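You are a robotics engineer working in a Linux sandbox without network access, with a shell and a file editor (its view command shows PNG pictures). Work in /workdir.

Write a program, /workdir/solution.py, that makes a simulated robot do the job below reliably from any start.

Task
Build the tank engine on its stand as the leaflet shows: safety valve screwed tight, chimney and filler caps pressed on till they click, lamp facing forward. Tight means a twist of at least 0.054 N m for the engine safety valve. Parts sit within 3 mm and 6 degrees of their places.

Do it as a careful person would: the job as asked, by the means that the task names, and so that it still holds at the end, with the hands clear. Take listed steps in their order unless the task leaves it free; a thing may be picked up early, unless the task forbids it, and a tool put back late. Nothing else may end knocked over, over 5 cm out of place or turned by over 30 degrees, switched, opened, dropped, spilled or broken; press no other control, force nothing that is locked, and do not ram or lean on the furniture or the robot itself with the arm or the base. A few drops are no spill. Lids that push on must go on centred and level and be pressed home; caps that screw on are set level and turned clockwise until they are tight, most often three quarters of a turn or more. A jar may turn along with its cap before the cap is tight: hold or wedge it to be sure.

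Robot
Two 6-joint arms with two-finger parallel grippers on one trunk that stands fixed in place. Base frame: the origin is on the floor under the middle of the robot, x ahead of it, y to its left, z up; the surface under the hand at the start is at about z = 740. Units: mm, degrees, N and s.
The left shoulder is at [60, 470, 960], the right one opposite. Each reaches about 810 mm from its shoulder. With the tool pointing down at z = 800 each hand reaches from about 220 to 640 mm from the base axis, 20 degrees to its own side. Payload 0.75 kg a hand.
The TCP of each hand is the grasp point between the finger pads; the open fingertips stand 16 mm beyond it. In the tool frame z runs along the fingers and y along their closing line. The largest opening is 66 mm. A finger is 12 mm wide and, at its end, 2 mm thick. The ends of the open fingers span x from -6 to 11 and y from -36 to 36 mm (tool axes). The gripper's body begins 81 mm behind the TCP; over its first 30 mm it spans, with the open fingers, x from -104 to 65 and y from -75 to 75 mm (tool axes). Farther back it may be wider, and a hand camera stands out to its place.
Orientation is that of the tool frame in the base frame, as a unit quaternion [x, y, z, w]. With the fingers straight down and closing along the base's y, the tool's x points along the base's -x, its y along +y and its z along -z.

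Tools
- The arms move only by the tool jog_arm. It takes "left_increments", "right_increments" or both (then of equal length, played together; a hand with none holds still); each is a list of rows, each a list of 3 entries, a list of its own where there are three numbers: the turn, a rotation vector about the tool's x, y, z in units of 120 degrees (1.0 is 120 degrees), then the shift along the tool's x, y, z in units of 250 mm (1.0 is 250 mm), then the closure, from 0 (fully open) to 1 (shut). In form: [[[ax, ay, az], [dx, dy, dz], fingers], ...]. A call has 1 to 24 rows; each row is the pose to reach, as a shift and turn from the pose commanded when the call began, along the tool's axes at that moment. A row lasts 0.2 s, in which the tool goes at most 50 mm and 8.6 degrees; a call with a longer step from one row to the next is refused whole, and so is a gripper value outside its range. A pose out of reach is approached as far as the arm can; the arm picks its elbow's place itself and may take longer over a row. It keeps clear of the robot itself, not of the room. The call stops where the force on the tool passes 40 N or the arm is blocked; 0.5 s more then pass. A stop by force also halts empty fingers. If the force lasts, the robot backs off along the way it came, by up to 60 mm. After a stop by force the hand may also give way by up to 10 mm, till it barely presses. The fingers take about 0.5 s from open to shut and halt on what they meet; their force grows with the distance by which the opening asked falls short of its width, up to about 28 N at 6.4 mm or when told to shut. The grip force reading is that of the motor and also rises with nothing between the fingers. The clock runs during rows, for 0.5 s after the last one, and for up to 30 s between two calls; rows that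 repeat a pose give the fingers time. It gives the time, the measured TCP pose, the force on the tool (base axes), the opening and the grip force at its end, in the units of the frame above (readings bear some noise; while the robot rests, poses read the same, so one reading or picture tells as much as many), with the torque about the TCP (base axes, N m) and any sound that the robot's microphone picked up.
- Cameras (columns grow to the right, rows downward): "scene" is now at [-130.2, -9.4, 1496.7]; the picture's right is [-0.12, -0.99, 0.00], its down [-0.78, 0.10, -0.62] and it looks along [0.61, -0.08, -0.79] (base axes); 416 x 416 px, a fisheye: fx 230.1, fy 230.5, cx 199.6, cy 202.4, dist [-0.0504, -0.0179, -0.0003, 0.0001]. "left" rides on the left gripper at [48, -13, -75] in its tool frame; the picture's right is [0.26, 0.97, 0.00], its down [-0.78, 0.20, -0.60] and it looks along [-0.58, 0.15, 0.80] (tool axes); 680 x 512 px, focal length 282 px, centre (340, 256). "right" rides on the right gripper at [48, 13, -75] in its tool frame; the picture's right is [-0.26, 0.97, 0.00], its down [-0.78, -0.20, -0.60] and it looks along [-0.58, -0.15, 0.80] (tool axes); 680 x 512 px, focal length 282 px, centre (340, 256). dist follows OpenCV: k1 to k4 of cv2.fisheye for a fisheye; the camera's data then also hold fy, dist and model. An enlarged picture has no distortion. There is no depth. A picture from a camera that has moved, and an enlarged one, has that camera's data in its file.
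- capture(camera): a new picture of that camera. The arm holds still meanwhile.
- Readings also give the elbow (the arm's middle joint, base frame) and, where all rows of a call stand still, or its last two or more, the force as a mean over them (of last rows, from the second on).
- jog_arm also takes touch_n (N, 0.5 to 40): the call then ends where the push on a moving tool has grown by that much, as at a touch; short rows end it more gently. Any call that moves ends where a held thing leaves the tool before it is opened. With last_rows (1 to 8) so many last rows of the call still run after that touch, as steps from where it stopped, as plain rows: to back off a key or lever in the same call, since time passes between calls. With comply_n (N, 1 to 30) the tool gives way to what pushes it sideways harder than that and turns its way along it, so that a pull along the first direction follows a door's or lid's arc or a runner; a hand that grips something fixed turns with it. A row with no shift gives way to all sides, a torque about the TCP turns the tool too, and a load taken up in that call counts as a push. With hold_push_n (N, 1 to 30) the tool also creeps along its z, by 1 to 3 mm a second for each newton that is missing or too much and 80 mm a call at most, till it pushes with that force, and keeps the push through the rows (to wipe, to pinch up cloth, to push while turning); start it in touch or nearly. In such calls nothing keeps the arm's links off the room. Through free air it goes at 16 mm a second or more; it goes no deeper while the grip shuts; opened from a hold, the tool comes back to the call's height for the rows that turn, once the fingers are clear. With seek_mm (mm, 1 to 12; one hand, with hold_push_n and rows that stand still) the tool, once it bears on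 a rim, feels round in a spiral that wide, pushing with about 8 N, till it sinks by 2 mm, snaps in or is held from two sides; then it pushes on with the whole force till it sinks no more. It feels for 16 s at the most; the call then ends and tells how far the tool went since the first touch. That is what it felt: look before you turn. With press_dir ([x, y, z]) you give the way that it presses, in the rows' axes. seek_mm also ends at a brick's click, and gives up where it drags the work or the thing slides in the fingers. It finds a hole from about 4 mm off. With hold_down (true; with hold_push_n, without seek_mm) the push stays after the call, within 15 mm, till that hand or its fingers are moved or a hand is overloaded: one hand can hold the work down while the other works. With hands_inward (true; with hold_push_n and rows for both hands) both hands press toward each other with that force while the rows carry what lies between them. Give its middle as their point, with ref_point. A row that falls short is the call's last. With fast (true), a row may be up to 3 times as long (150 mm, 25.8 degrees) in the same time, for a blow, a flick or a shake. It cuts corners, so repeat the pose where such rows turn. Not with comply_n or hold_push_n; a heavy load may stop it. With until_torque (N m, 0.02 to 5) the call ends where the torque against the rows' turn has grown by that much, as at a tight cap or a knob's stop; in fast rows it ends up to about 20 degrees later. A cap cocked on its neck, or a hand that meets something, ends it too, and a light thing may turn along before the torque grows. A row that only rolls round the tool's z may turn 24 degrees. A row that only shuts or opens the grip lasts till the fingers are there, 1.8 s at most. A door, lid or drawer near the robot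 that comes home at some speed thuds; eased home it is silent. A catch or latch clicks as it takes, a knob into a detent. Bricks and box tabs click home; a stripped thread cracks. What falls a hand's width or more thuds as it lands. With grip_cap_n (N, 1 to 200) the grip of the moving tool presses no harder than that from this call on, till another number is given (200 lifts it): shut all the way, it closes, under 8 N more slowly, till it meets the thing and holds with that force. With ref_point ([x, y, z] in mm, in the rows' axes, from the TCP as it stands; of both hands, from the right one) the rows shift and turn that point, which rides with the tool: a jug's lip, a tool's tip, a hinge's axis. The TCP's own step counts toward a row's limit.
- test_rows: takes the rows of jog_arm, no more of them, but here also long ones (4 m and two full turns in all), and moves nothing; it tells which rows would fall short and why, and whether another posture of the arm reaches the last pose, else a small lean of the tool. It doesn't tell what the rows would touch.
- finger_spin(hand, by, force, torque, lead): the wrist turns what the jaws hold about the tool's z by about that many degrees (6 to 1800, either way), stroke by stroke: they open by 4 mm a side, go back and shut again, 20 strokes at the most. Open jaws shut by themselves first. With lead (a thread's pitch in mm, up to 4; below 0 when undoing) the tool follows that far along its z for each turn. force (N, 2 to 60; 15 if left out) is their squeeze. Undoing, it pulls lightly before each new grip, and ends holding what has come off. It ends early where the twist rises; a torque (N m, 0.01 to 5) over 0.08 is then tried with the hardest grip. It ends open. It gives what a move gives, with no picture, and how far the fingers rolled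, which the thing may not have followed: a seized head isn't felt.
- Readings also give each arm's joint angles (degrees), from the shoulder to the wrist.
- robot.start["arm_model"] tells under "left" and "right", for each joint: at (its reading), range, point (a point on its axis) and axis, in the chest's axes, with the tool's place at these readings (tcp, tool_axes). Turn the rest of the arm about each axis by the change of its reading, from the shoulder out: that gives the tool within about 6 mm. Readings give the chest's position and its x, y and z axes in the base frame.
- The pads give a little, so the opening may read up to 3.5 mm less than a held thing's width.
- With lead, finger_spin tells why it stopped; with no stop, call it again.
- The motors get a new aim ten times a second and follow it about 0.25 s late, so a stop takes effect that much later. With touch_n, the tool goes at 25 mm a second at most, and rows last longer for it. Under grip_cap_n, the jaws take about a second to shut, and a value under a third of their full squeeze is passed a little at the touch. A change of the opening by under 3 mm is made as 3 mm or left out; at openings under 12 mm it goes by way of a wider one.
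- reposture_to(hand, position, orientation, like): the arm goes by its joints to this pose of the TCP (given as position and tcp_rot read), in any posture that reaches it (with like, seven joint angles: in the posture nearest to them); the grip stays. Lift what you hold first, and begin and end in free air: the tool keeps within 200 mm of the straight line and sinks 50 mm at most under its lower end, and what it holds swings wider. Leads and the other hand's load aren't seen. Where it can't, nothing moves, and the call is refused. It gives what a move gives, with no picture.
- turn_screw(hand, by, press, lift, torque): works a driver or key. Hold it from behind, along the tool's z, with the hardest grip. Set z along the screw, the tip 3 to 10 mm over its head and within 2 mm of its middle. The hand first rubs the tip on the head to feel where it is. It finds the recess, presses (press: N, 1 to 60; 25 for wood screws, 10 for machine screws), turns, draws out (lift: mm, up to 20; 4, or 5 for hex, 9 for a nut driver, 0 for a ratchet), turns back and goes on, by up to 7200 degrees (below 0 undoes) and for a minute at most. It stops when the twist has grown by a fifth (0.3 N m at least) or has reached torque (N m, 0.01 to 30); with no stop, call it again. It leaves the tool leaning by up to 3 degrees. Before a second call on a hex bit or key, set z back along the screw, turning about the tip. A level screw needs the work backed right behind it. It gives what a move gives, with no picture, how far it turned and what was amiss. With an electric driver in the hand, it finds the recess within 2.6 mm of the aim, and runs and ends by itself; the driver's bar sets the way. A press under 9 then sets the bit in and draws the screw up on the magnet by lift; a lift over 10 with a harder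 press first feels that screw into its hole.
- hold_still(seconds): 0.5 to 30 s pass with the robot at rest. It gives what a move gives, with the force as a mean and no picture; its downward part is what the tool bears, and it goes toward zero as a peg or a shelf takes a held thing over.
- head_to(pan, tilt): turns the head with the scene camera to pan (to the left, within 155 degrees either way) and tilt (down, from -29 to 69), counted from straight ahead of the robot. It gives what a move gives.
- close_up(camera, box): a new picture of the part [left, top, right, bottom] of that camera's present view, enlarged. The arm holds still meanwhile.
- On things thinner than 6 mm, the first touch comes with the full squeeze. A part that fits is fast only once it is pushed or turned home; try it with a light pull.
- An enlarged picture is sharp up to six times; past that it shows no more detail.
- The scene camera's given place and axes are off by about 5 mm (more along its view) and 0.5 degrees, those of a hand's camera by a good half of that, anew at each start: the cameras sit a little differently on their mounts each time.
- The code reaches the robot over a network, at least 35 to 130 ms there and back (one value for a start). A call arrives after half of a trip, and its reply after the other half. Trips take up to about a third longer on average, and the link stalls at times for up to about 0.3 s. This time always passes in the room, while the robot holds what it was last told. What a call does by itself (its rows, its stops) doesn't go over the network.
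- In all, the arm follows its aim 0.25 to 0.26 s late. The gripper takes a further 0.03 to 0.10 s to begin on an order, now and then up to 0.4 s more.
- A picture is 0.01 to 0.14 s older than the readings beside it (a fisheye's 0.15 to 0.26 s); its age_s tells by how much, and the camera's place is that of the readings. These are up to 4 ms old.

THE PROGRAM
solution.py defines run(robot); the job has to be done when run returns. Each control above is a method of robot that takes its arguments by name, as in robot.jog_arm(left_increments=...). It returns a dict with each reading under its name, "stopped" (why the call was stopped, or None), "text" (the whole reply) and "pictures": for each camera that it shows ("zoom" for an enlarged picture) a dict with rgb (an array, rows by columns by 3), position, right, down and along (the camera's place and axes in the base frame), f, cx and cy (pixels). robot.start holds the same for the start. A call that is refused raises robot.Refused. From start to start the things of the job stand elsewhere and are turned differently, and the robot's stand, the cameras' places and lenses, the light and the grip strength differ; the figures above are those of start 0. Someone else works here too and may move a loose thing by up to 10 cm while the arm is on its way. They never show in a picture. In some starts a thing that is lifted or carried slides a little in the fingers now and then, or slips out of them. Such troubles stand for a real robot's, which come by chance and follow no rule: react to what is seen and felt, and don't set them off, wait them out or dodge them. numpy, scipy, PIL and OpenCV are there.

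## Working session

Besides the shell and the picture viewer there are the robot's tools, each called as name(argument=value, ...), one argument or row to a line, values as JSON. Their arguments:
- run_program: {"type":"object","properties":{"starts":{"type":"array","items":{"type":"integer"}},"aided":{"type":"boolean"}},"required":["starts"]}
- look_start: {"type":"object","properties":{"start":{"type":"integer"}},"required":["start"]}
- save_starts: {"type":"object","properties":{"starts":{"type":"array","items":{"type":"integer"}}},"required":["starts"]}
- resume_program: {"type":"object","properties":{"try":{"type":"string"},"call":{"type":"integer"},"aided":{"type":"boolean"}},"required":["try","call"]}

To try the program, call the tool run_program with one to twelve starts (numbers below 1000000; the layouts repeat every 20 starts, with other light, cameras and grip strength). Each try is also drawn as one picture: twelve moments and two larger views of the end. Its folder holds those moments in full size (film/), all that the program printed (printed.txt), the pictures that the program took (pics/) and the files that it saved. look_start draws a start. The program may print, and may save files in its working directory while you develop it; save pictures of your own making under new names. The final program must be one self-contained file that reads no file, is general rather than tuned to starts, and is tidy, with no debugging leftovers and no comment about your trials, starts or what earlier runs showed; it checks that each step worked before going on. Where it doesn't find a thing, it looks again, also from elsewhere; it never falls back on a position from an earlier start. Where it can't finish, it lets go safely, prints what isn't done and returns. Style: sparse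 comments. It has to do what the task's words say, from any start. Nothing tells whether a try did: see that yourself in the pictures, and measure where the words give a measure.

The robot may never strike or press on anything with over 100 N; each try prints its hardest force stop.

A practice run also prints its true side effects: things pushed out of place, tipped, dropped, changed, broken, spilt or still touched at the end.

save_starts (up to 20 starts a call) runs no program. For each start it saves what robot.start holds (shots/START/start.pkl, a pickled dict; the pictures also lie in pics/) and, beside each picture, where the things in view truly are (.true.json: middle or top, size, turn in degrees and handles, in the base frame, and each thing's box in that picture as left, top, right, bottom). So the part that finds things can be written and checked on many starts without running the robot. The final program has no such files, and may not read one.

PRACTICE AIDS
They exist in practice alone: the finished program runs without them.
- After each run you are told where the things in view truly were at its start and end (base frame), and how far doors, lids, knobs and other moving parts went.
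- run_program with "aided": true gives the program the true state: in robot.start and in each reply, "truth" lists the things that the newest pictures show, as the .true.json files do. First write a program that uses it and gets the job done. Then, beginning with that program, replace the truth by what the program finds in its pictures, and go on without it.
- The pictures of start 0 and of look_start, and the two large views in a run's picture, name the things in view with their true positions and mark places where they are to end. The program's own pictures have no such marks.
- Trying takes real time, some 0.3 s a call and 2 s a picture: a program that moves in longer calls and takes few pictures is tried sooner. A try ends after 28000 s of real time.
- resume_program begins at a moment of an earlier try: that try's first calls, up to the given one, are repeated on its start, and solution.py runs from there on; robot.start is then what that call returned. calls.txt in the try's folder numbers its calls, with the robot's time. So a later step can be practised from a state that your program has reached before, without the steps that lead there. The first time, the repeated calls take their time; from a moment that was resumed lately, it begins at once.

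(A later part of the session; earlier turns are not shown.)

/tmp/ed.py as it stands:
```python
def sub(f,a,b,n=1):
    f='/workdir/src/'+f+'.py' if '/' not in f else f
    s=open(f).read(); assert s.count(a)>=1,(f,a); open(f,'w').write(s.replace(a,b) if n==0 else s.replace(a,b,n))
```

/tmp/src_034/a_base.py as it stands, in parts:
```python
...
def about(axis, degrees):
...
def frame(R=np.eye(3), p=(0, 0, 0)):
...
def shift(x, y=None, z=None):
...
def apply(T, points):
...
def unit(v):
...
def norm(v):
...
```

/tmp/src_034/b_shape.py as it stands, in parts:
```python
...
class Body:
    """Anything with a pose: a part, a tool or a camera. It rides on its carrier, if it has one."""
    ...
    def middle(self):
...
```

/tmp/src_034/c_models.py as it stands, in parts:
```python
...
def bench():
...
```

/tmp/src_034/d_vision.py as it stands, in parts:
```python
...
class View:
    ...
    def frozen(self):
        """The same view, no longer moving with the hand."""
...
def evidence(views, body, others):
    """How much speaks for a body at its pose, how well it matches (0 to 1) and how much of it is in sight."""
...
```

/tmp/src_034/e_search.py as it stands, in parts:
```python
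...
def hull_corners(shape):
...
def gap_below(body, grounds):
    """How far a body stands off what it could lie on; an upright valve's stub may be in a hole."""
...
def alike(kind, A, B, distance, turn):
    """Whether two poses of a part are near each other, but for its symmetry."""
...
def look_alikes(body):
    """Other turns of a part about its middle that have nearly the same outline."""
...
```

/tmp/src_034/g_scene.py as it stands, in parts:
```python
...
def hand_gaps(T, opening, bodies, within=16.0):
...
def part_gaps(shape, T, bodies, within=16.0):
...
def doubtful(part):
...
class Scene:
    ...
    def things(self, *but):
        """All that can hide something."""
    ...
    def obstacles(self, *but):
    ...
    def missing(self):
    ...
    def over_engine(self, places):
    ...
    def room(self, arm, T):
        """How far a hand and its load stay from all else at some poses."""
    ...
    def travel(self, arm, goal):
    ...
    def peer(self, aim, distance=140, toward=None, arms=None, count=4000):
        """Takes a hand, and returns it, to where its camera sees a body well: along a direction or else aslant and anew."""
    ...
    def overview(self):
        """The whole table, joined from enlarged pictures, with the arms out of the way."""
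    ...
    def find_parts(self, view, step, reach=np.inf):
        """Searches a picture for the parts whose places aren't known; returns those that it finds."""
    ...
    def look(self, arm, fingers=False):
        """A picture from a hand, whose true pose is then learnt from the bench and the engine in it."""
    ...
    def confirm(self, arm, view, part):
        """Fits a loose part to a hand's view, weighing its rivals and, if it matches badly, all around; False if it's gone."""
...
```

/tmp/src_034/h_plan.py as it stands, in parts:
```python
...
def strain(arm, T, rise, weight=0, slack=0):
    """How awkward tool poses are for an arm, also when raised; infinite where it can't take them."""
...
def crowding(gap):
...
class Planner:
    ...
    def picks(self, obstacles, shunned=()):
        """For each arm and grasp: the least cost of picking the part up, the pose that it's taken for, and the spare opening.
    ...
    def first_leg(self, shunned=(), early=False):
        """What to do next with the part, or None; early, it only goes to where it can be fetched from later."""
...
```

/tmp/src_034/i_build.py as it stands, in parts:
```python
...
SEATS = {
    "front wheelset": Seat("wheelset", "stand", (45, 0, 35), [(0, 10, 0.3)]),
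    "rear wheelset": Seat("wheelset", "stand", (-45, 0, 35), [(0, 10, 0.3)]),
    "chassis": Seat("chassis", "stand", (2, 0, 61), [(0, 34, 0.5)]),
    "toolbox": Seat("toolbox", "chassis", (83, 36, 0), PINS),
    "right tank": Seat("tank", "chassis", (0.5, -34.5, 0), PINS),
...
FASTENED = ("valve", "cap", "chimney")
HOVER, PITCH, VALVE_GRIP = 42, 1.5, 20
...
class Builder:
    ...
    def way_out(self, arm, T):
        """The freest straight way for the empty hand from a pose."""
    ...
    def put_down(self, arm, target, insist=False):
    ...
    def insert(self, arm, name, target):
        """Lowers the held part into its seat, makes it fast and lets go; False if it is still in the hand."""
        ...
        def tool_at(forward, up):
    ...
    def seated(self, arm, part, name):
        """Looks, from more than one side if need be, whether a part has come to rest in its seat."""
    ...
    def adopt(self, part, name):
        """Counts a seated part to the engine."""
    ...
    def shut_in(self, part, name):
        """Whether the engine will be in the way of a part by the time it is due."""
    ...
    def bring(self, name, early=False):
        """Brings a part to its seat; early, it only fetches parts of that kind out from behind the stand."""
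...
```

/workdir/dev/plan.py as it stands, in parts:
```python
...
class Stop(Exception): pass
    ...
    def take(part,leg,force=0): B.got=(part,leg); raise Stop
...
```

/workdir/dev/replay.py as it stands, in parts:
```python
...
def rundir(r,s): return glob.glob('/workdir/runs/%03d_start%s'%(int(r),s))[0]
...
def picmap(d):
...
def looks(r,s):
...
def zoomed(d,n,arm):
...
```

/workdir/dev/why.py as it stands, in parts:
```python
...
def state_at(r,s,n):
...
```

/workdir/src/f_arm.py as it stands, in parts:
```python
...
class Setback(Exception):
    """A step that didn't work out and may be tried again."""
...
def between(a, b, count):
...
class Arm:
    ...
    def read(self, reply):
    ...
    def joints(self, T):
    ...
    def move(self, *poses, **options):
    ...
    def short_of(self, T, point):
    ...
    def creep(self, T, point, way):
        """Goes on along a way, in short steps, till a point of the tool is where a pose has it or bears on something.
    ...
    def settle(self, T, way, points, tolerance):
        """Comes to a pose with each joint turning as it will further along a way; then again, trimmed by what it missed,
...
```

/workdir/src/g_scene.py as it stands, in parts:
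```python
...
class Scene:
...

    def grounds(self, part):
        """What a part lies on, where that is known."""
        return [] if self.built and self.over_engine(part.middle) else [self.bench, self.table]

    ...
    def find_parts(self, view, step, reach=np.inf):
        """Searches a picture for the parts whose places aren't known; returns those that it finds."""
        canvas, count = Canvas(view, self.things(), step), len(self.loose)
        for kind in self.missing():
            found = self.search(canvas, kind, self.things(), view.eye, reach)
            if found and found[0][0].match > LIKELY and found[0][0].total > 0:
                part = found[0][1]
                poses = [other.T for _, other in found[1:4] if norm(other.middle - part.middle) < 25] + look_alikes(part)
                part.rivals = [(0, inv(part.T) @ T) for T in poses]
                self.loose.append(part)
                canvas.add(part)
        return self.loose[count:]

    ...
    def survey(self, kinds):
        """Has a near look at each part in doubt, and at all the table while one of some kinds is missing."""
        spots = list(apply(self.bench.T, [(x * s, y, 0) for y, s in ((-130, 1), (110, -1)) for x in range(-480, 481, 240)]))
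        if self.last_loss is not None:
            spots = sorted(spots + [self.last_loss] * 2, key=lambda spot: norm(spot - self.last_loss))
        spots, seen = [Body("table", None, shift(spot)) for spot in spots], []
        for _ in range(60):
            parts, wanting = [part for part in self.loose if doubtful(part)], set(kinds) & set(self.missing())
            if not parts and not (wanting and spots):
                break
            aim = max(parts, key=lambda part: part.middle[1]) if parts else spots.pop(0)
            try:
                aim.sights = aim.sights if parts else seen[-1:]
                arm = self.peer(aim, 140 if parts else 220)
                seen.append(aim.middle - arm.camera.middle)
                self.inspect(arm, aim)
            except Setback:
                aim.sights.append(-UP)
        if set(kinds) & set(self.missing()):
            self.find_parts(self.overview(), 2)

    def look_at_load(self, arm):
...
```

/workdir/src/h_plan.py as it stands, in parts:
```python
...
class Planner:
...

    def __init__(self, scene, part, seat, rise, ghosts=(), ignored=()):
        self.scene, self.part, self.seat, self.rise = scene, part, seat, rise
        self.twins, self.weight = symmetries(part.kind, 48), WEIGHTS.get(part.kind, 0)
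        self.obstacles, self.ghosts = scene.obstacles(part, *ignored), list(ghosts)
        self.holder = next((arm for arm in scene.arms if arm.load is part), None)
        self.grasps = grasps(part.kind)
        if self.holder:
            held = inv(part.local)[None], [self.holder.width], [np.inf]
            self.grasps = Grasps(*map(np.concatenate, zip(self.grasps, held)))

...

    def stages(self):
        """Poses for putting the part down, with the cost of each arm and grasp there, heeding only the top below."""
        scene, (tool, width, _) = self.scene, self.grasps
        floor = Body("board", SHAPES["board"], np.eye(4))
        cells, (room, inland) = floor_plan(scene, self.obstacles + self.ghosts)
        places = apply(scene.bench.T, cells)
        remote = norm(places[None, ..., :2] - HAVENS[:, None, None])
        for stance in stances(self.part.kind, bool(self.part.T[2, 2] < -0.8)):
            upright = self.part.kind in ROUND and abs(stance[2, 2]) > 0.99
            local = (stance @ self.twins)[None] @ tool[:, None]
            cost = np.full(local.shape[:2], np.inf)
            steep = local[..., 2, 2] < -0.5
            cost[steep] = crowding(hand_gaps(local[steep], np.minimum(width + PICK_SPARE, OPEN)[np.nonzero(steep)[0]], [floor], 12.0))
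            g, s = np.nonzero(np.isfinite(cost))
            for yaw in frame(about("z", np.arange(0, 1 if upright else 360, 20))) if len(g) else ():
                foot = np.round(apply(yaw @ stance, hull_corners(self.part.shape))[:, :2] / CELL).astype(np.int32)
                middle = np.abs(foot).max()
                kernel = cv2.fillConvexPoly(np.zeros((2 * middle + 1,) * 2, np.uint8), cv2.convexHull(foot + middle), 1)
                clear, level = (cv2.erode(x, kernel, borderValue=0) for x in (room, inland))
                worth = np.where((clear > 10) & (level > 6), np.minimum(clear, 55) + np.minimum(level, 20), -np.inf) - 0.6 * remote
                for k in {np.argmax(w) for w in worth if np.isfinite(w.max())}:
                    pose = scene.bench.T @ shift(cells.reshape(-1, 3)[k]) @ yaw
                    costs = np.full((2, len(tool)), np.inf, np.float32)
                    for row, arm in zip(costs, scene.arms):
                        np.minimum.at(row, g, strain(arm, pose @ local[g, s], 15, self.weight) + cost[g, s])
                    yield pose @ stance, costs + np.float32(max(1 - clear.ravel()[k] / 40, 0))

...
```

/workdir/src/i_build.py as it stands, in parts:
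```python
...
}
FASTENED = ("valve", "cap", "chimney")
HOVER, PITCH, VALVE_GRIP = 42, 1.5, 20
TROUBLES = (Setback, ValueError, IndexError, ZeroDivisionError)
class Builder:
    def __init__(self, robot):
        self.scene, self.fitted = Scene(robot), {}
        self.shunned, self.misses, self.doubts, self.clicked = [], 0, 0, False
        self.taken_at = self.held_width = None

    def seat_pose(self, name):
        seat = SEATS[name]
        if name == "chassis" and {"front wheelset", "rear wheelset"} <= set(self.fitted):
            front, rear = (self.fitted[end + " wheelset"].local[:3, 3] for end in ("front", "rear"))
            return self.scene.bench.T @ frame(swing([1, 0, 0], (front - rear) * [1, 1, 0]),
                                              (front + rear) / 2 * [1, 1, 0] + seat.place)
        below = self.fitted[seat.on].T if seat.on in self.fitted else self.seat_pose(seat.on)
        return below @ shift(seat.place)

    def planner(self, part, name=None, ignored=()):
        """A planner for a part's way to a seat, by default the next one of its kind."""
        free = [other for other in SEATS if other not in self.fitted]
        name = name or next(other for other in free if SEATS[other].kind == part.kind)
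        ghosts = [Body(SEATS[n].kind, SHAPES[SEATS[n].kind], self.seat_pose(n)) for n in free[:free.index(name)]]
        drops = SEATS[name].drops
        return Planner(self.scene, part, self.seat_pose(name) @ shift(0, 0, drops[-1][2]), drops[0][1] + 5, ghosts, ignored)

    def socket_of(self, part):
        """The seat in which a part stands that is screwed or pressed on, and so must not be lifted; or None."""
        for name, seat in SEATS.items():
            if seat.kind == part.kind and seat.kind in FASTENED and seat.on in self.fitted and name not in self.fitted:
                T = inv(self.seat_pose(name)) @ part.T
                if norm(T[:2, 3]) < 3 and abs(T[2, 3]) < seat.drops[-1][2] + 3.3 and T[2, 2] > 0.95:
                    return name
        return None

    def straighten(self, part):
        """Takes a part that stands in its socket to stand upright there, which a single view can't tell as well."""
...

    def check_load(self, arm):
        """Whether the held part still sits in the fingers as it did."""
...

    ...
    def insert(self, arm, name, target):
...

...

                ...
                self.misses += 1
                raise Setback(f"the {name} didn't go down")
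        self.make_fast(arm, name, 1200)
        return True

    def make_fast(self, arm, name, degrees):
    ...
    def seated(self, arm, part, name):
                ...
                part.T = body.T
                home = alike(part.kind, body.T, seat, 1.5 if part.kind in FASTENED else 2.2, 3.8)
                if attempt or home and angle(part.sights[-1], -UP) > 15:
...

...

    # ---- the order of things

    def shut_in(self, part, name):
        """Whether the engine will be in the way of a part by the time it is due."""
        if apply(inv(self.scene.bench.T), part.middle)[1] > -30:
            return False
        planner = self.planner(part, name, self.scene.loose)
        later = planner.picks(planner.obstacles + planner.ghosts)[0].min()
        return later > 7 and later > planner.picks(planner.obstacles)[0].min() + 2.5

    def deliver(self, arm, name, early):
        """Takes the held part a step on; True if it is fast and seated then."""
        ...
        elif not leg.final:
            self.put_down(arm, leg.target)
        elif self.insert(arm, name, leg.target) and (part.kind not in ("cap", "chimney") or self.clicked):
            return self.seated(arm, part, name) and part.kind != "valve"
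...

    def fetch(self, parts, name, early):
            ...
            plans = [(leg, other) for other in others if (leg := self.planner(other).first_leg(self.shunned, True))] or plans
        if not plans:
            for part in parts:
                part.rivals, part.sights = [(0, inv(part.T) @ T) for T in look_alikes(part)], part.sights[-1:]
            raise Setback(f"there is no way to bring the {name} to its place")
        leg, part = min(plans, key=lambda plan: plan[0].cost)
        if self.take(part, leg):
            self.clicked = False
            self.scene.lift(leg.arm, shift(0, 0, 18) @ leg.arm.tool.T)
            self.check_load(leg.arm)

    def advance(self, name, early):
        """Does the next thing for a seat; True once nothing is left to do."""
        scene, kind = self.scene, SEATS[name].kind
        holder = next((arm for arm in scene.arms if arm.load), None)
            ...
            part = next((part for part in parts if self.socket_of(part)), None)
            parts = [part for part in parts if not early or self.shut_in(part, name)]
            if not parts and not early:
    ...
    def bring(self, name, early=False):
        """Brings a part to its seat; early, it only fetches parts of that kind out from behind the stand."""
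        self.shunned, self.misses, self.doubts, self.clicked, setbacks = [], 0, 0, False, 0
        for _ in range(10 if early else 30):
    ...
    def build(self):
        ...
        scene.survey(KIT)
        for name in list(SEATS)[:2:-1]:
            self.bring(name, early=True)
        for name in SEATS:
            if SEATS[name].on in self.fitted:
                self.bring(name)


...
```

View /workdir/v/a.png

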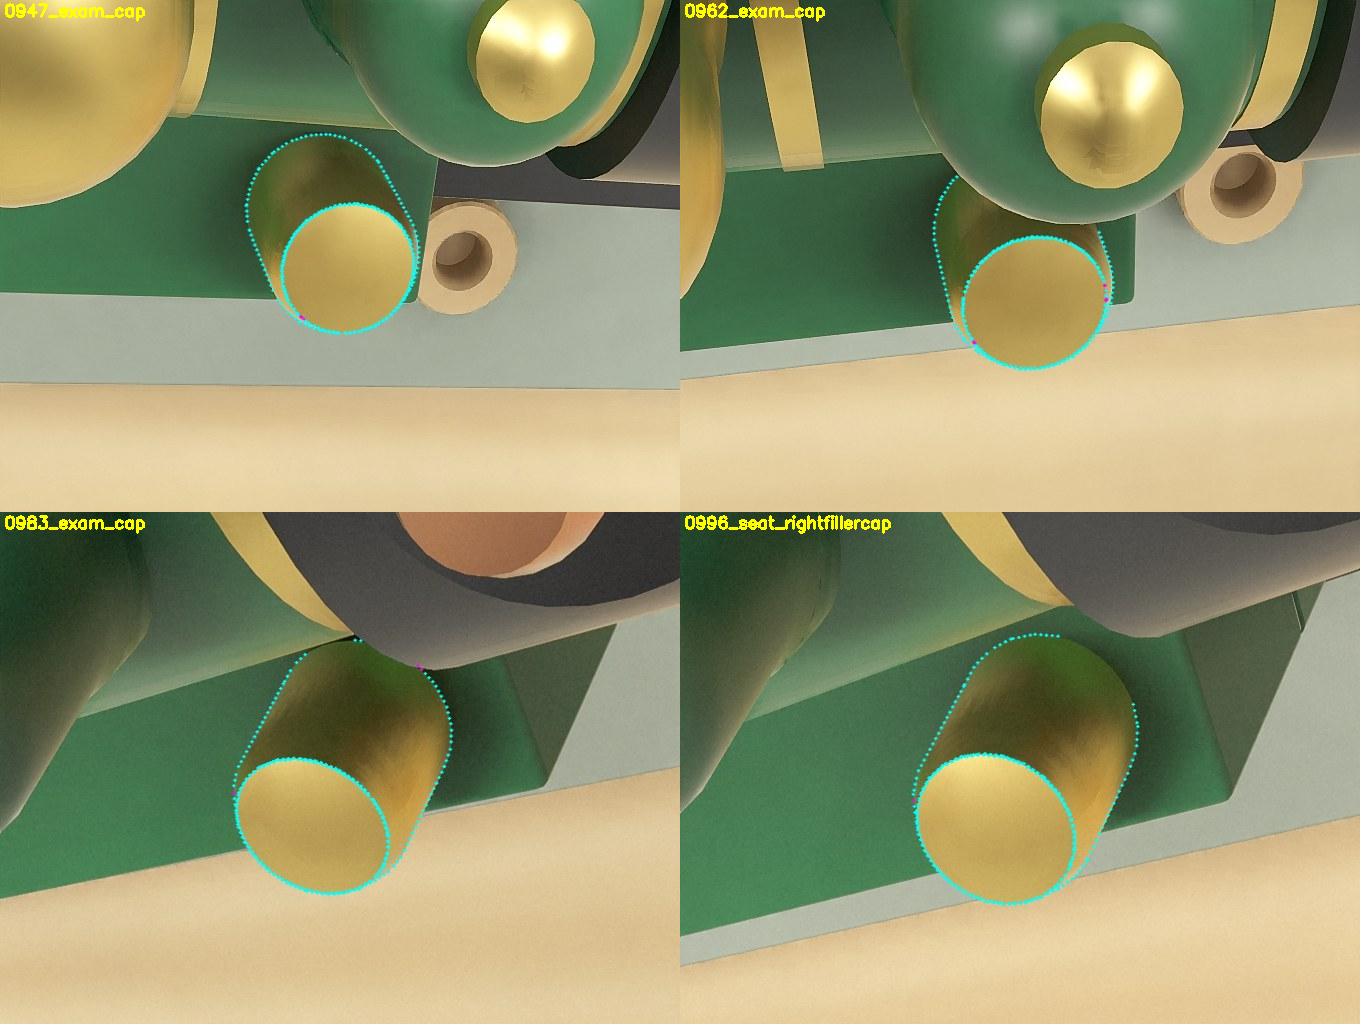

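```bash
cd /workdir; awk '$1>=120 && $1<=192' runs/034_start41/trace.txt | grep -vE "follow|creep|settle|grip|look " | cut -c1-190; cat dev/plan.py; cat dev/replay.py
```

```text
121 214s   load valve True m 0.65 sh 1.00 [0.3, 0.1, -0.5, -2.6, 0.0, -1.7] w 29.80 truth-me [-1.8, -5.7, 0.6] t93 y85.0
125 221s  plan wheelset left cost 1.89 final tilts 4 40 w 7.00 0.1s
125 221s  plan wheelset left cost 1.92 final tilts 10 40 w 7.00 0.1s
128 226s   exam wheelset True m 0.82 sh 0.84 [0.9, -0.3, -0.1, -0.1, -0.4, 0.1] up 0.87 riv [] truth-me [-1.0, -5.4, 0.3] t13 y177.0
137 236s   load wheelset True m 0.74 sh 0.60 [-0.8, -0.0, -0.3, -1.0, 0.5, 0.1] w 6.10 truth-me [-1.1, -5.1, 0.2] t12 y177.0
137 236s  plan wheelset left cost 1.48 final tilts 5 39 w 6.10 0.1s
140 241s   load wheelset True m 0.76 sh 0.60 [-0.1, 0.0, 0.0, 0.2, 0.1, -0.2] w 6.00 truth-me [-1.7, -5.0, -0.2] t40 y90.0
154 258s SEATED front wheelset m 0.81 [-0.3, 0.1, 0.2] [-0.1, 0.3, 0.1] hd -90 views 1 truth-me [-1.9, -4.6, 0.7] t38 y90.0 cpu 75 wall 496
154 258s FITTED front wheelset
154 258s  plan wheelset none 0.3s
154 258s >>> rear wheelset: there is no way to bring the rear wheelset to its place
157 262s   exam wheelset False m 0.08 sh 0.99 [0.0, 0.0, 0.0, 0.0, 0.0, 0.0] up 0.93 riv [0] truth-me [160.4, 123.0, -3.5] t156 y39.0
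157 262s found [] missing ['wheelset']
161 272s found [] missing ['wheelset']
163 275s found [] missing ['wheelset']
165 277s found [] missing ['wheelset']
168 285s found [] missing ['wheelset']
170 289s found ['wheelset'] missing []
171 289s   exam wheelset True m 0.64 sh 0.36 [1.8, 0.8, -1.5, -2.4, -5.3, -3.0] up -0.96 riv [] truth-me [-155.8, -120.0, 2.1] t156 y39.0
171 289s  plan wheelset none 0.2s
171 289s >>> rear wheelset: there is no way to bring the rear wheelset to its place
171 289s  plan wheelset none 0.2s
171 289s >>> rear wheelset: there is no way to bring the rear wheelset to its place
171 289s  plan wheelset none 0.2s
171 289s >>> rear wheelset: there is no way to bring the rear wheelset to its place
171 289s  plan wheelset none 0.2s
171 289s >>> rear wheelset: there is no way to bring the rear wheelset to its place
171 289s  plan wheelset none 0.2s
171 289s >>> rear wheelset: there is no way to bring the rear wheelset to its place
171 289s  plan wheelset none 0.2s
171 289s >>> rear wheelset: there is no way to bring the rear wheelset to its place
171 289s  plan chassis right cost 5.36 final tilts 40 40 w 30.00 0.0s
174 299s   exam chassis True m 0.74 sh 0.56 [13.7, 42.9, -0.3, 0.5, -0.2, 24.9] up 1.00 riv [] truth-me [-2.0, -5.1, 1.3] t0 y-69.0
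174 299s  plan chassis right cost 5.37 final tilts 41 40 w 30.00 0.0s
176 301s   exam chassis True m 0.81 sh 0.74 [-0.5, 0.2, 0.5, -0.3, -0.6, -0.5] up 1.00 riv [] truth-me [-1.5, -5.3, 0.8] t0 y-69.0
184 311s   load chassis True m 0.78 sh 0.50 [-0.0, -0.1, -0.4, 0.1, -0.1, -0.0] w 29.80 truth-me [-2.3, -4.9, 0.2] t0 y-69.0
184 311s  plan chassis right cost 4.50 final tilts 40 40 w 29.80 0.0s
186 314s   load chassis True m 0.83 sh 0.51 [-1.6, -0.6, 1.7, 1.5, -0.2, 1.3] w 29.80 truth-me [-2.1, -5.4, 0.9] t3 y-90.0
import sys; sys.path.insert(0,'/workdir/dev')
from reg import *
from i_build import *
class Fake: pass
def mkbuilder(s):
    r=Fake(); r.start=pickle.load(open(f'/workdir/shots/{s}/start.pkl','rb')); Bd=Builder(r); S=Bd.scene
    R=pickle.load(open(f'/workdir/dev/reg/{s}.pkl','rb')); B=[Body(k,SHAPES[k],T) for k,T in R['B']]
    S.bench=B[0]; S.table=Body('table',SHAPES['table'],S.bench.T); S.floors=[S.table]+[Body(k,SHAPES[k],S.bench.T) for k in('board','fixtures')]+[Body('platform',SHAPES['platform'],np.eye(4))]
    S.leaflet=Body('leaflet',SHAPES['leaflet'],S.bench.T@frame(about('z',-90),[0,-210,-9])); S.loose=B[1:]
    for b in S.loose: b.T=shift(0,0,-np.clip(gap_below(b,[S.bench,S.table]),-5,5))@b.T; b.sights=[UP]*3
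    Bd.fitted['stand']=S.bench
    for a in S.arms: a.errors[0]=-float(os.environ.get('BACK',0))
    return Bd
def mkscene(s): return mkbuilder(s).scene
def ov(leg,P): return overload(leg.arm.hand,leg.arm.joints(P@leg.grasp),W[0])
W=[0]
def desc(leg): return ('(%+.1f %+.1f)'%(ov(leg,leg.source),ov(leg,leg.target)) if W[0]>.2 else '')+'%s%.0f/%.0f/%.0f'%(leg.arm.hand[0].upper(),leg.cost,angle((leg.source@leg.grasp)[:3,2],-UP),angle((leg.target@leg.grasp)[:3,2],-UP))
class Stop(Exception): pass
def simulate(B,verbose=7):
    S=B.scene; msg=[]
    def take(part,leg,force=0): B.got=(part,leg); raise Stop
    B.take=take
    for name,early in [(n,True) for n in list(SEATS)[:2:-1]]+[(n,False) for n in SEATS]:
        kind=SEATS[name].kind; m=[]; cost=0
        for n in range(6):
            parts=[p for p in S.loose if p.kind==kind and (not early or B.shut_in(p,name))]
            if not parts: break
            try: B.fetch(parts,name,early)
            except Stop: part,leg=B.got
            except Setback: m.append('FAIL'); leg=None; part=parts[0]; cost=99; break
            W[0]=WEIGHTS.get(part.kind,0); part.T=leg.target; m.append((part.kind+'>' if part.kind!=kind else '')+desc(leg)); cost=max(cost,leg.cost)
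            if leg.final: break
        if not early:
            if not parts: part=Body(kind,SHAPES[kind],np.eye(4)); S.loose.append(part)
            part.T=B.seat_pose(name); B.adopt(part,name)
        if len(m)>2 or cost>verbose or m and early: msg.append(('[%s:%s]' if early else '%s:%s')%(name.replace(' ','')[:9],','.join(m)))
    return ' '.join(msg)
if __name__=='__main__':
  t0=time.process_time(); print({k:len(grasps(k).tool) for k in KIT},time.process_time()-t0)
  for s in map(int,sys.argv[1:]):
    B=mkbuilder(s); t0=time.process_time(); m=simulate(B,15)
    print(s,B.scene.bench.T[:2,3].round(),'%.0fs'%(time.process_time()-t0),m,flush=True)
    import resource; print('  MB',resource.getrusage(0).ru_maxrss//1024) if os.environ.get('MEM') else 0
from hook import *
import re
def rundir(r,s): return glob.glob('/workdir/runs/%03d_start%s'%(int(r),s))[0]
@cache
def picmap(d):
    F=sorted((f for f in glob.glob(d+'/pics/*.json') if not os.path.basename(f).startswith('000') and 'true' not in f),key=lambda f:int(os.path.basename(f).split('_')[0]))
    N=[int(l.split()[0]) for l in open(d+'/calls.txt') if 'capture' in l or 'close_up' in l]
    return dict(zip(N[::-1],F[::-1]))
def picture(d,n):
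    f=picmap(d)[n]; p=json.load(open(f)); p['rgb']=cv2.imread(f[:-4]+'png')[:,:,::-1].copy(); p['name']=f.split('_')[-1][:-5]; return p
def looks(r,s):
    d=rundir(r,s)
    for f in sorted(glob.glob(d+'/s/*_look.pkl')):
        n=int(os.path.basename(f)[:4]); B=restore(f); p=picture(d,n); arm=B.scene.arms[HANDS.index(p['name'])]; arm.picture=p
        yield n,B,arm,view_of(p,arm.camera,arm.fingers)
def zoomed(d,n,arm):
    z=picture(d,n); c=Camera(frame((inv(pose_of(arm.picture))@pose_of(z))[:3,:3]),arm.camera); c.balance=arm.camera.balance; return view_of(z,c,arm.fingers)
```

```bash
cd /workdir; python3 - <<'E'
import sys; sys.path.insert(0,'/workdir/dev')
from why import *
for n in (60,120,154,171,176):
    B=state_at('34','41',n); print(n,[(p.kind,p.middle.round().tolist(),len(p.sights)) for p in B.scene.loose if p.kind in('wheelset','chassis')])
print(B.scene.bench.T.round(2))
E
grep -E "wheelset" runs/034_start41/trace.txt | head -8 | cut -c1-200; python3 dev/show.py 034 41 127 156 157 170 171 16
```

```text
60 [('chassis', [402.0, -73.0, 769.0], 1), ('wheelset', [515.0, 325.0, 765.0], 1), ('wheelset', [329.0, 322.0, 764.0], 1)]
120 [('chassis', [402.0, -73.0, 769.0], 1), ('wheelset', [515.0, 325.0, 765.0], 1), ('wheelset', [329.0, 322.0, 764.0], 1)]
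154 [('chassis', [402.0, -73.0, 769.0], 1), ('wheelset', [329.0, 322.0, 764.0], 1)]
171 [('chassis', [402.0, -73.0, 769.0], 1)]
176 [('chassis', [416.0, -30.0, 769.0], 2), ('wheelset', [645.0, 565.0, 759.0], 1)]
[[ -0.    -1.    -0.   532.05]
 [  1.    -0.    -0.   -75.13]
 [  0.    -0.     1.   748.09]
 [  0.     0.     0.     1.  ]]
16 9s found ['chassis', 'cab', 'boiler', 'tank', 'tank', 'roof', 'smokebox', 'bunker', 'gas tank', 'wheelset', 'wheelset', 'chimney', 'steam dome', 'toolbox', 'sand dome', 'valve', 'lamp', 'cap', 'cap
34 49s   exam wheelset True m 0.76 sh 1.00 [0.7, 0.7, 0.2, -0.9, -0.5, -0.3] up 0.87 riv [] truth-me [-1.1, -5.7, 0.1] t13 y177.0
39 52s   exam wheelset True m 0.72 sh 1.00 [0.5, 0.3, 0.5, -0.5, -0.2, -0.3] up 0.93 riv [] truth-me [-1.6, -5.0, 0.5] t13 y-139.0
125 221s  plan wheelset left cost 1.89 final tilts 4 40 w 7.00 0.1s
125 221s  plan wheelset left cost 1.92 final tilts 10 40 w 7.00 0.1s
128 226s   exam wheelset True m 0.82 sh 0.84 [0.9, -0.3, -0.1, -0.1, -0.4, 0.1] up 0.87 riv [] truth-me [-1.0, -5.4, 0.3] t13 y177.0
135 236s     follow wheelset [-1.6, -0.3, -0.0] q3 81 F 6
137 236s   load wheelset True m 0.74 sh 0.60 [-0.8, -0.0, -0.3, -1.0, 0.5, 0.1] w 6.10 truth-me [-1.1, -5.1, 0.2] t12 y177.0
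```

```bash
cd /workdir; python3 - <<'E'
import cv2,glob,numpy as np
d='runs/034_start41/'
F=sorted(glob.glob(d+'o/*.jpg')); F=[f for f in F if 154<=int(f.split('/')[-1][:4])<=171 and ('look' in f or 'exam' in f)]
print(F)
ims=[cv2.resize(cv2.imread(f),(510,384)) for f in F][:9]
for im,f in zip(ims,F): cv2.putText(im,f.split('/')[-1][:-4],(4,16),0,.55,(0,255,255),2)
while len(ims)%3: ims.append(ims[0]*0)
cv2.imwrite('v/a.png',np.vstack([np.hstack(ims[i:i+3]) for i in range(0,len(ims),3)]))
E
```

```text
['runs/034_start41/o/0156_look.jpg', 'runs/034_start41/o/0157_exam_wheelset.jpg', 'runs/034_start41/o/0161_look.jpg', 'runs/034_start41/o/0163_look.jpg', 'runs/034_start41/o/0165_look.jpg', 'runs/034_start41/o/0168_look.jpg', 'runs/034_start41/o/0170_look.jpg', 'runs/034_start41/o/0171_exam_wheelset.jpg']
```

View /workdir/v/a.png

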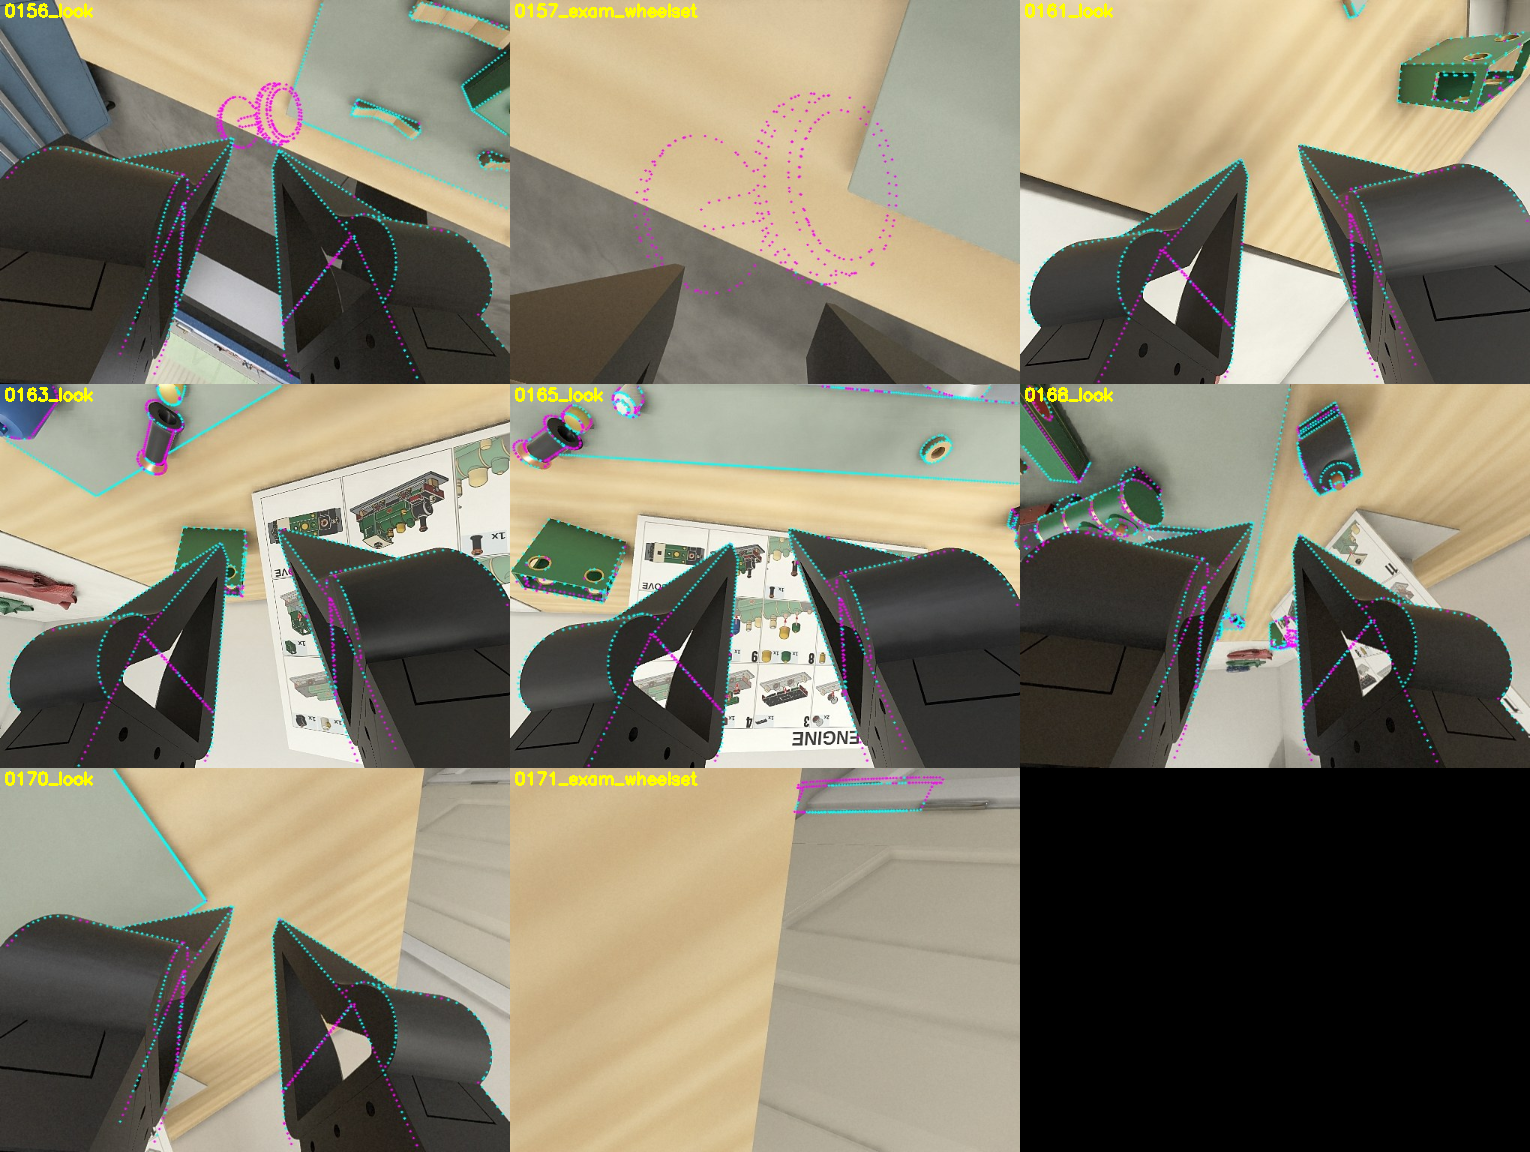

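```bash
cd /workdir; cat > /tmp/e35.py <<'E'
import sys; sys.path.insert(0,'/tmp')
from ed import sub
# finds
sub('g_scene','''if found and found[0][0].match > LIKELY and found[0][0].total > 0:''','''if found and found[0][0].match > LIKELY and found[0][0].share > 0.55 and found[0][0].total > 0:''')
sub('g_scene','''        spots, seen = [Body("table", None, shift(spot)) for spot in spots], []
        for _ in range(60):
            parts, wanting = [part for part in self.loose if doubtful(part)], set(kinds) & set(self.missing())
            if not parts and not (wanting and spots):
                break
            aim = max(parts, key=lambda part: part.middle[1]) if parts else spots.pop(0)
            try:
''','''        spots, seen = [Body("table", None, shift(spot)) for spot in spots], []
        spots = spots[:2] + [None] + spots[2:]
        for _ in range(60):
            parts, wanting = [part for part in self.loose if doubtful(part)], set(kinds) & set(self.missing())
            if not parts and not (wanting and spots):
                break
            aim = max(parts, key=lambda part: part.middle[1]) if parts else spots.pop(0)
            if aim is None:
                self.find_parts(self.overview(), 2)
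                continue
            try:
''')
sub('g_scene','''                aim.sights.append(-UP)
        if set(kinds) & set(self.missing()):
            self.find_parts(self.overview(), 2)
''','''                aim.sights.append(-UP)
''')
sub('g_scene','''    def grounds(self, part):''','''    def behind_engine(self, places):
        x, y, _ = np.moveaxis(apply(inv(self.bench.T), places), -1, 0)
        return (np.abs(x) < 230) & (y < -30)

    def grounds(self, part):''')
# stages never behind the stand
sub('h_plan','''        remote = norm(places[None, ..., :2] - HAVENS[:, None, None])
''','''        remote = norm(places[None, ..., :2] - HAVENS[:, None, None])
        room[scene.behind_engine(places)] = 0
''')
sub('h_plan','''    def stages(self):''','''    def shove(self, length=55, count=500):
        """How shut fingertips can push the part to where it is handier: the arm and its first and last pose, or None."""
        part, scene, start, found = self.part, self.scene, self.part.T, []
        corners = apply(start, hull_corners(part.shape))
        for way in about("z", np.arange(0, 360, 22.5))[:, 0] @ scene.bench.T[:3, :3].T:
            if part_gaps(part.shape, frame(p=between(3 * UP, 3 * UP + length * way, 8)) @ start, self.obstacles).min() < -2:
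                continue
            R = rot(RANDOM.normal(0, 27, (count, 3)) * [1, 1, 0]) @ about("z", RANDOM.uniform(0, 360, count)) @ DOWN
            rear = part.middle + ((corners - part.middle) @ way).min() * way + (corners[:, 2].min() + 5 - part.middle[2]) * UP
            first = frame(R, rear - RANDOM.uniform(6, 30, (count, 1)) * way - R @ TIP)
            last = frame(R, rear + length * way - R @ TIP)
            cost = np.array([strain(arm, first, 15) + strain(arm, last, 15) for arm in scene.arms])
            able = np.isfinite(cost).any(0)
            for T, bodies in ((first, [part]), (first, self.obstacles), ((first + last) / 2, self.obstacles), (last, self.obstacles)):
                cost[:, able] += crowding(hand_gaps(T[able], 0, bodies) - 1)
            k, i = np.unravel_index(cost.argmin(), cost.shape)
            if np.isfinite(cost[k, i]):
                part.T = shift(length * way) @ start
                remote = min(norm(part.middle - shoulder) for shoulder in SHOULDER.values())
                found.append((cost[k, i] + min(self.picks(self.obstacles)[0].min(), 20) + remote / 8, scene.arms[k], first[i], last[i]))
                part.T = start
        return min(found, key=lambda f: f[0])[1:] if found else None

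    def stages(self):''')
# order
sub('i_build','''    def shut_in(self, part, name):
        """Whether the engine will be in the way of a part by the time it is due."""
        if apply(inv(self.scene.bench.T), part.middle)[1] > -30:
            return False
        planner = self.planner(part, name, self.scene.loose)
        later = planner.picks(planner.obstacles + planner.ghosts)[0].min()
        return later > 7 and later > planner.picks(planner.obstacles)[0].min() + 2.5

''','')
sub('i_build','''if not early or self.shut_in(part, name)]''','''if not early or scene.behind_engine(part.middle)]''')
sub('i_build','''    def planner(self, part, name=None, ignored=()):''','''    def planner(self, part, name=None):''')
sub('i_build','''drops[0][1] + 5, ghosts, ignored)''','''drops[0][1] + 5, ghosts)''')
sub('h_plan','''ghosts=(), ignored=()):''','''ghosts):''')
sub('h_plan','''scene.obstacles(part, *ignored), list(ghosts)''','''scene.obstacles(part), ghosts''')
sub('i_build','''FASTENED = ("valve", "cap", "chimney")''','''WHEELSETS, FASTENED = ("front wheelset", "rear wheelset"), ("valve", "cap", "chimney")''')
sub('i_build','''        if name == "chassis" and {"front wheelset", "rear wheelset"} <= set(self.fitted):
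            front, rear = (self.fitted[end + " wheelset"].local[:3, 3] for end in ("front", "rear"))''','''        if name == "chassis" and set(WHEELSETS) <= set(self.fitted):
            front, rear = (self.fitted[wheelset].local[:3, 3] for wheelset in WHEELSETS)''')
sub('i_build','''        for name in list(SEATS)[:2:-1]:
            self.bring(name, early=True)
        for name in SEATS:
            if SEATS[name].on in self.fitted:
                self.bring(name)
''','''        for name, seat in SEATS.items():
            if name == "chassis":
                for later in list(SEATS)[:2:-1]:
                    self.bring(later, early=True)
            for _ in range(2):
                if name not in self.fitted and set(WHEELSETS if name == "chassis" else [seat.on]) <= set(self.fitted):
                    self.bring(name)
''')
# chassis
sub('i_build','''                raise Setback(f"the {name} didn't go down")
        self.make_fast''','''                raise Setback(f"the {name} didn't go down")
        if part.kind == "chassis" and norm(arm.short_of(tool_at(0, low), PAD)[:2]) > 1.5:
            arm.move(tool_at(0, low), pace=3)
        self.make_fast''')
sub('i_build','''                home = alike(part.kind, body.T, seat, 1.5 if part.kind in FASTENED else 2.2, 3.8)''','''                home = alike(part.kind, body.T, seat, TOLERANCES.get(part.kind, 2.2), 3.8)''')
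sub('i_build','''HOVER, PITCH''','''TOLERANCES = {"chassis": 3.2, "valve": 1.5, "cap": 2.5, "chimney": 2.5}
HOVER, PITCH''')
sub('i_build','''    # ---- the order of things
''','''    def mend_wheelsets(self):
        """Looks at the wheelsets anew, and puts back one that has left its seat."""
        for name in set(WHEELSETS) & set(self.fitted):
            part = self.fitted[name]
            arm = self.scene.peer(part)
            del self.fitted[name]
            self.scene.built.remove(part)
            self.scene.loose.append(part)
            part.carrier, part.local = None, part.T
            if self.seated(arm, part, name):
                self.adopt(part, name)
        for name in WHEELSETS:
            if name not in self.fitted:
                self.bring(name)

    # ---- the order of things
''')
sub('i_build','''            self.put_down(arm, leg.target)
        elif''','''            jolted = part.kind == "chassis" and self.misses > 1
            self.put_down(arm, leg.target)
            if jolted and not arm.load:
                self.mend_wheelsets()
        elif''')
sub('i_build','''        if not plans:
            for part in parts:
                part.rivals, part.sights = [(0, inv(part.T) @ T) for T in look_alikes(part)], part.sights[-1:]
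            raise Setback(f"there is no way to bring the {name} to its place")
        leg, part = min(plans, key=lambda plan: plan[0].cost)
        if self.take(part, leg):
            self.clicked = False
''','''        if not plans:
            self.stuck += 1
            if self.stuck > 1 and self.shove(planners[0]):
                return
            for part in parts:
                part.rivals, part.sights = [(0, inv(part.T) @ T) for T in [part.T] + look_alikes(part)], part.sights[-1:]
            raise Setback(f"there is no way to bring the {name} to its place")
        leg, part = min(plans, key=lambda plan: plan[0].cost)
        if part.kind == "chassis" and self.scene.over_engine(part.middle + 30 * UP):
            self.misses = 2
        if self.take(part, leg):
            self.clicked, self.stuck = False, 0
''')
sub('i_build','''    def check_load(self, arm):''','''    def shove(self, planner):
        """Pushes a part along the top with the shut fingertips; False if there is no room for that."""
        scene, part = self.scene, planner.part
        plan, assumed = planner.shove() if scene.grounds(part) else None, part.T
        if plan is None:
            return False
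        arm, first, last = plan
        arm.opening, way = 0, self.way_out(arm, first)
        scene.travel(arm, shift(HOVER * way) @ first)
        if scene.confirm(arm, scene.look(arm), part) and alike(part.kind, part.T, assumed, 8, 15):
            arm.settle(shift(5.5 * way) @ first, -way, TIP[None], 1.5)
            if arm.creep(first, TIP, -way) < 3.5:
                part.T, part.sights = shift((last - first)[:3, 3] * 0.75) @ part.T, []
                arm.move(last, pace=5)
            arm.move(shift(HOVER * self.way_out(arm, arm.tool.T)) @ arm.tool.T, pace=9)
        return True

    def check_load(self, arm):''')
sub('i_build','''        self.shunned, self.misses, self.doubts, self.clicked = [], 0, 0, False
        self.taken_at''','''        self.shunned, self.misses, self.doubts, self.stuck, self.clicked = [], 0, 0, 0, False
        self.taken_at''')
sub('i_build','''        self.shunned, self.misses, self.doubts, self.clicked, setbacks = [], 0, 0, False, 0''','''        self.shunned, self.misses, self.doubts, self.stuck, self.clicked, setbacks = [], 0, 0, 0, False, 0''')
E
python3 /tmp/e35.py; grep -n "Evidence\b.*namedtuple\|namedtuple" src/d_vision.py; sed -n '/^def look_alikes/,/^def spin/p' src/e_search.py
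python3 - <<'E'
s=open('/workdir/dev/plan.py').read()
s=s.replace("[(n,True) for n in list(SEATS)[:2:-1]]+[(n,False) for n in SEATS]","[(n,False) for n in WHEELSETS]+[(n,True) for n in list(SEATS)[:2:-1]]+[(n,False) for n in list(SEATS)[2:]]").replace("B.shut_in(p,name)","S.behind_engine(p.middle)").replace("    B.take=take\n","    B.take=take; B.shove=lambda p:False\n")
open('/workdir/dev/plan.py','w').write(s)
E
(nohup python3 dev/plan.py 1 3 5 7 9 11 13 15 17 19 > /tmp/p1.txt 2>&1 &)
```

```text
125:class Edges(namedtuple("Edges", "offsets weights step noise worth")):
285:Evidence = namedtuple("Evidence", "total match share")
def look_alikes(body):
    """Other turns of a part about its middle that have nearly the same outline."""
    turns = [about("x", 180)] if body.kind == "lamp" else [HALF_TURN, about("x", 180), about("y", 180)]
    if body.kind in ("smokebox", "boiler", "toolbox"):
        turns += [about("z" if body.kind == "smokebox" else "x", a) for a in (90, 270)]
    poses = [body.T]
    others = [body.T @ turned(np.eye(4), R, body.shape.middle) for R in turns]
    for T in others + [turned(body.T, swing(body.T[:3, 2], UP), body.middle)]:
        if not any(alike(body.kind, T, other, 5, 10) for other in poses):
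            poses.append(T)
    return poses[1:]


def likelihood(body, others):
    """A share to add to the evidence for a pose: less where it would fall over or is upside down, more where it is upright."""
    points = apply(body.T, np.vstack([body.shape.skin(1500)[0], hull_corners(body.shape)]))
    near = [other for other in others if norm(other.middle - body.middle) < other.shape.radius + body.shape.radius]
    feet = points[sum(other.shape.depth(apply(inv(other.T), points), 4) < 2 for other in near) > np.zeros(len(points)), :2]
    feet -= apply(body.T, centre_of_mass(body.shape))[:2]
    overhang = -(feet @ about("z", np.arange(0, 360, 15))[:, :2, 0].T).max(0).min() if len(feet) else 10
    upright = np.trunc(body.T[2, 2] / 0.99) * (body.kind != "wheelset")
    return 0.1 * upright - np.clip(0.03 * (overhang - 1), 0, 0.25)


def spin(views, body, others, span, step):
```

```bash
cd /workdir; cat > /tmp/cf.py <<'E'
import sys; sys.path.insert(0,'/workdir/dev')
from replay import *
r,s,kind,a,b=sys.argv[1:6]; a,b=int(a),int(b); d=rundir(r,s); tr=np.array(eval(sys.argv[6])) if len(sys.argv)>6 else 0
for n,B,arm,view in looks(r,s):
    if not a<=n<=b: continue
    S=B.scene; P=[p for p in S.loose if p.kind==kind]
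    if not P or 'zoom' not in picmap(d).get(n+1,''): continue
    part=P[0]; z=zoomed(d,n+1,arm); arm.close_up=lambda v,p,z=z:z; T=part.T
    ok=S.confirm(arm,view.frozen(),part); e=evidence([z],part,S.things(part))
    print(n,ok,(part.middle-tr).round(1),'m %.2f'%e.match,part.T[:3,2].round(2),[round(h) for h,_ in part.rivals],flush=True)
E
python3 /tmp/cf.py 34 45 chimney 827 853
python3 - <<'E'
import sys; sys.path.insert(0,'/tmp')
from ed import sub
sub('e_search','''    """Slides a body along the line of sight till it touches the ground."""
    ray = unit(body.middle - eye)
    for _ in range(4):
        body.T = shift(ray * np.clip(gap_below(body, grounds) / -ray[2], -25, 25)) @ body.T
''','''    """Slides a body along the line of sight till it touches the ground: the last of them, if it only grazes the others then."""
    ray = unit(body.middle - eye)
    for step in range(6):
        gap = gap_below(body, grounds if step > 1 else grounds[-1:])
        if step == 2 and -2.5 < gap < 0.5:
            break
        body.T = shift(ray * np.clip(gap / -ray[2], -25, 25)) @ body.T
''')
E
echo; python3 /tmp/cf.py 34 45 chimney 827 853; grep -n "set_down" src/*.py
```

```text
832 True [602.6  21.5 756. ] m 0.72 [0.02 1.   0.09] []
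837 True [603.8  15.8 753.8] m 0.72 [0.04 1.   0.03] []
842 True [602.9  20.6 754.3] m 0.76 [0.02 1.   0.08] []
846 True [600.7  12.9 757.4] m 0.67 [0.06 1.   0.  ] []
851 True [601.1  22.8 758. ] m 0.71 [0.01 0.99 0.11] []

832 True [604.   18.5 752.1] m 0.77 [0.03 1.   0.06] []
837 True [604.2  16.8 752.2] m 0.75 [0.04 1.   0.04] []
842 True [602.5  21.4 755.3] m 0.74 [0.02 1.   0.08] []
846 True [603.3  16.5 752.5] m 0.74 [0.04 1.   0.05] []
851 True [603.9  18.7 752.1] m 0.77 [0.03 1.   0.06] []
src/e_search.py:152:def set_down(body, eye, grounds):
src/e_search.py:230:            set_down(body, view.eye, grounds)
```

```bash
cd /workdir; python3 - <<'E'
import sys; sys.path.insert(0,'/tmp')
from ed import sub
sub('e_search','''    ray = unit(body.middle - eye)
    for step in range(6):
        gap = gap_below(body, grounds if step > 1 else grounds[-1:])
        if step == 2 and -2.5 < gap < 0.5:
            break
        body.T = shift(ray * np.clip(gap / -ray[2], -25, 25)) @ body.T
''','''    ray, start = unit(body.middle - eye), body.T
    for tops, steps in ((grounds[-1:], 2), (grounds, 4)):
        body.T = start
        for _ in range(steps):
            body.T = shift(ray * np.clip(gap_below(body, tops) / -ray[2], -25, 25)) @ body.T
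        if abs(gap_below(body, grounds)) < 2.5:
            break
''')
E
python3 /tmp/cf.py 34 45 chimney 827 853; cat > /tmp/sh.py <<'E'
import sys; sys.path.insert(0,'/workdir/dev')
from why import *
for a in sys.argv[1:]:
    r,s,n,kind=a.split(':')[:4]; B=state_at(r,s,int(n)); S=B.scene; part=[p for p in S.loose if p.kind==kind][0]
    if s=='45': part.T=shift(np.array([604,18.5,752.1])-part.middle)@part.T
    for it in range(4):
        P=B.planner(part); t=time.process_time(); leg=P.first_leg()
        print(a,part.middle.round(),'leg',leg and round(leg.cost,1),flush=True)
        if leg: break
        pl=P.shove()
        if pl is None: print(' no shove'); break
        arm,f,l=pl; print('  shove',arm.hand,(l-f)[:3,3].round(),'z',f[:3,2].round(2),'q',arm.joints(f).round(),'gaps',hand_gaps(np.array([f,l]),0,P.obstacles).round(1),'%.1fs'%(time.process_time()-t))
        part.T=shift(unit((l-f)[:3,3])*55)@part.T
E
python3 /tmp/sh.py 34:45:843:chimney 34:44:953:chimney; cat /tmp/p1.txt
```

```text
832 True [604.   18.5 752.1] m 0.77 [0.03 1.   0.06] []
837 True [604.2  16.7 752.2] m 0.75 [0.04 1.   0.04] []
842 True [603.2  19.8 753.3] m 0.79 [0.03 1.   0.07] []
846 True [603.3  16.5 752.5] m 0.74 [0.04 1.   0.05] []
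851 True [602.1  21.4 756. ] m 0.72 [0.02 1.   0.1 ] []
34:45:843:chimney [604.  18. 752.] leg None
 no shove
34:44:953:chimney [622. -62. 751.] leg None
 no shove
```

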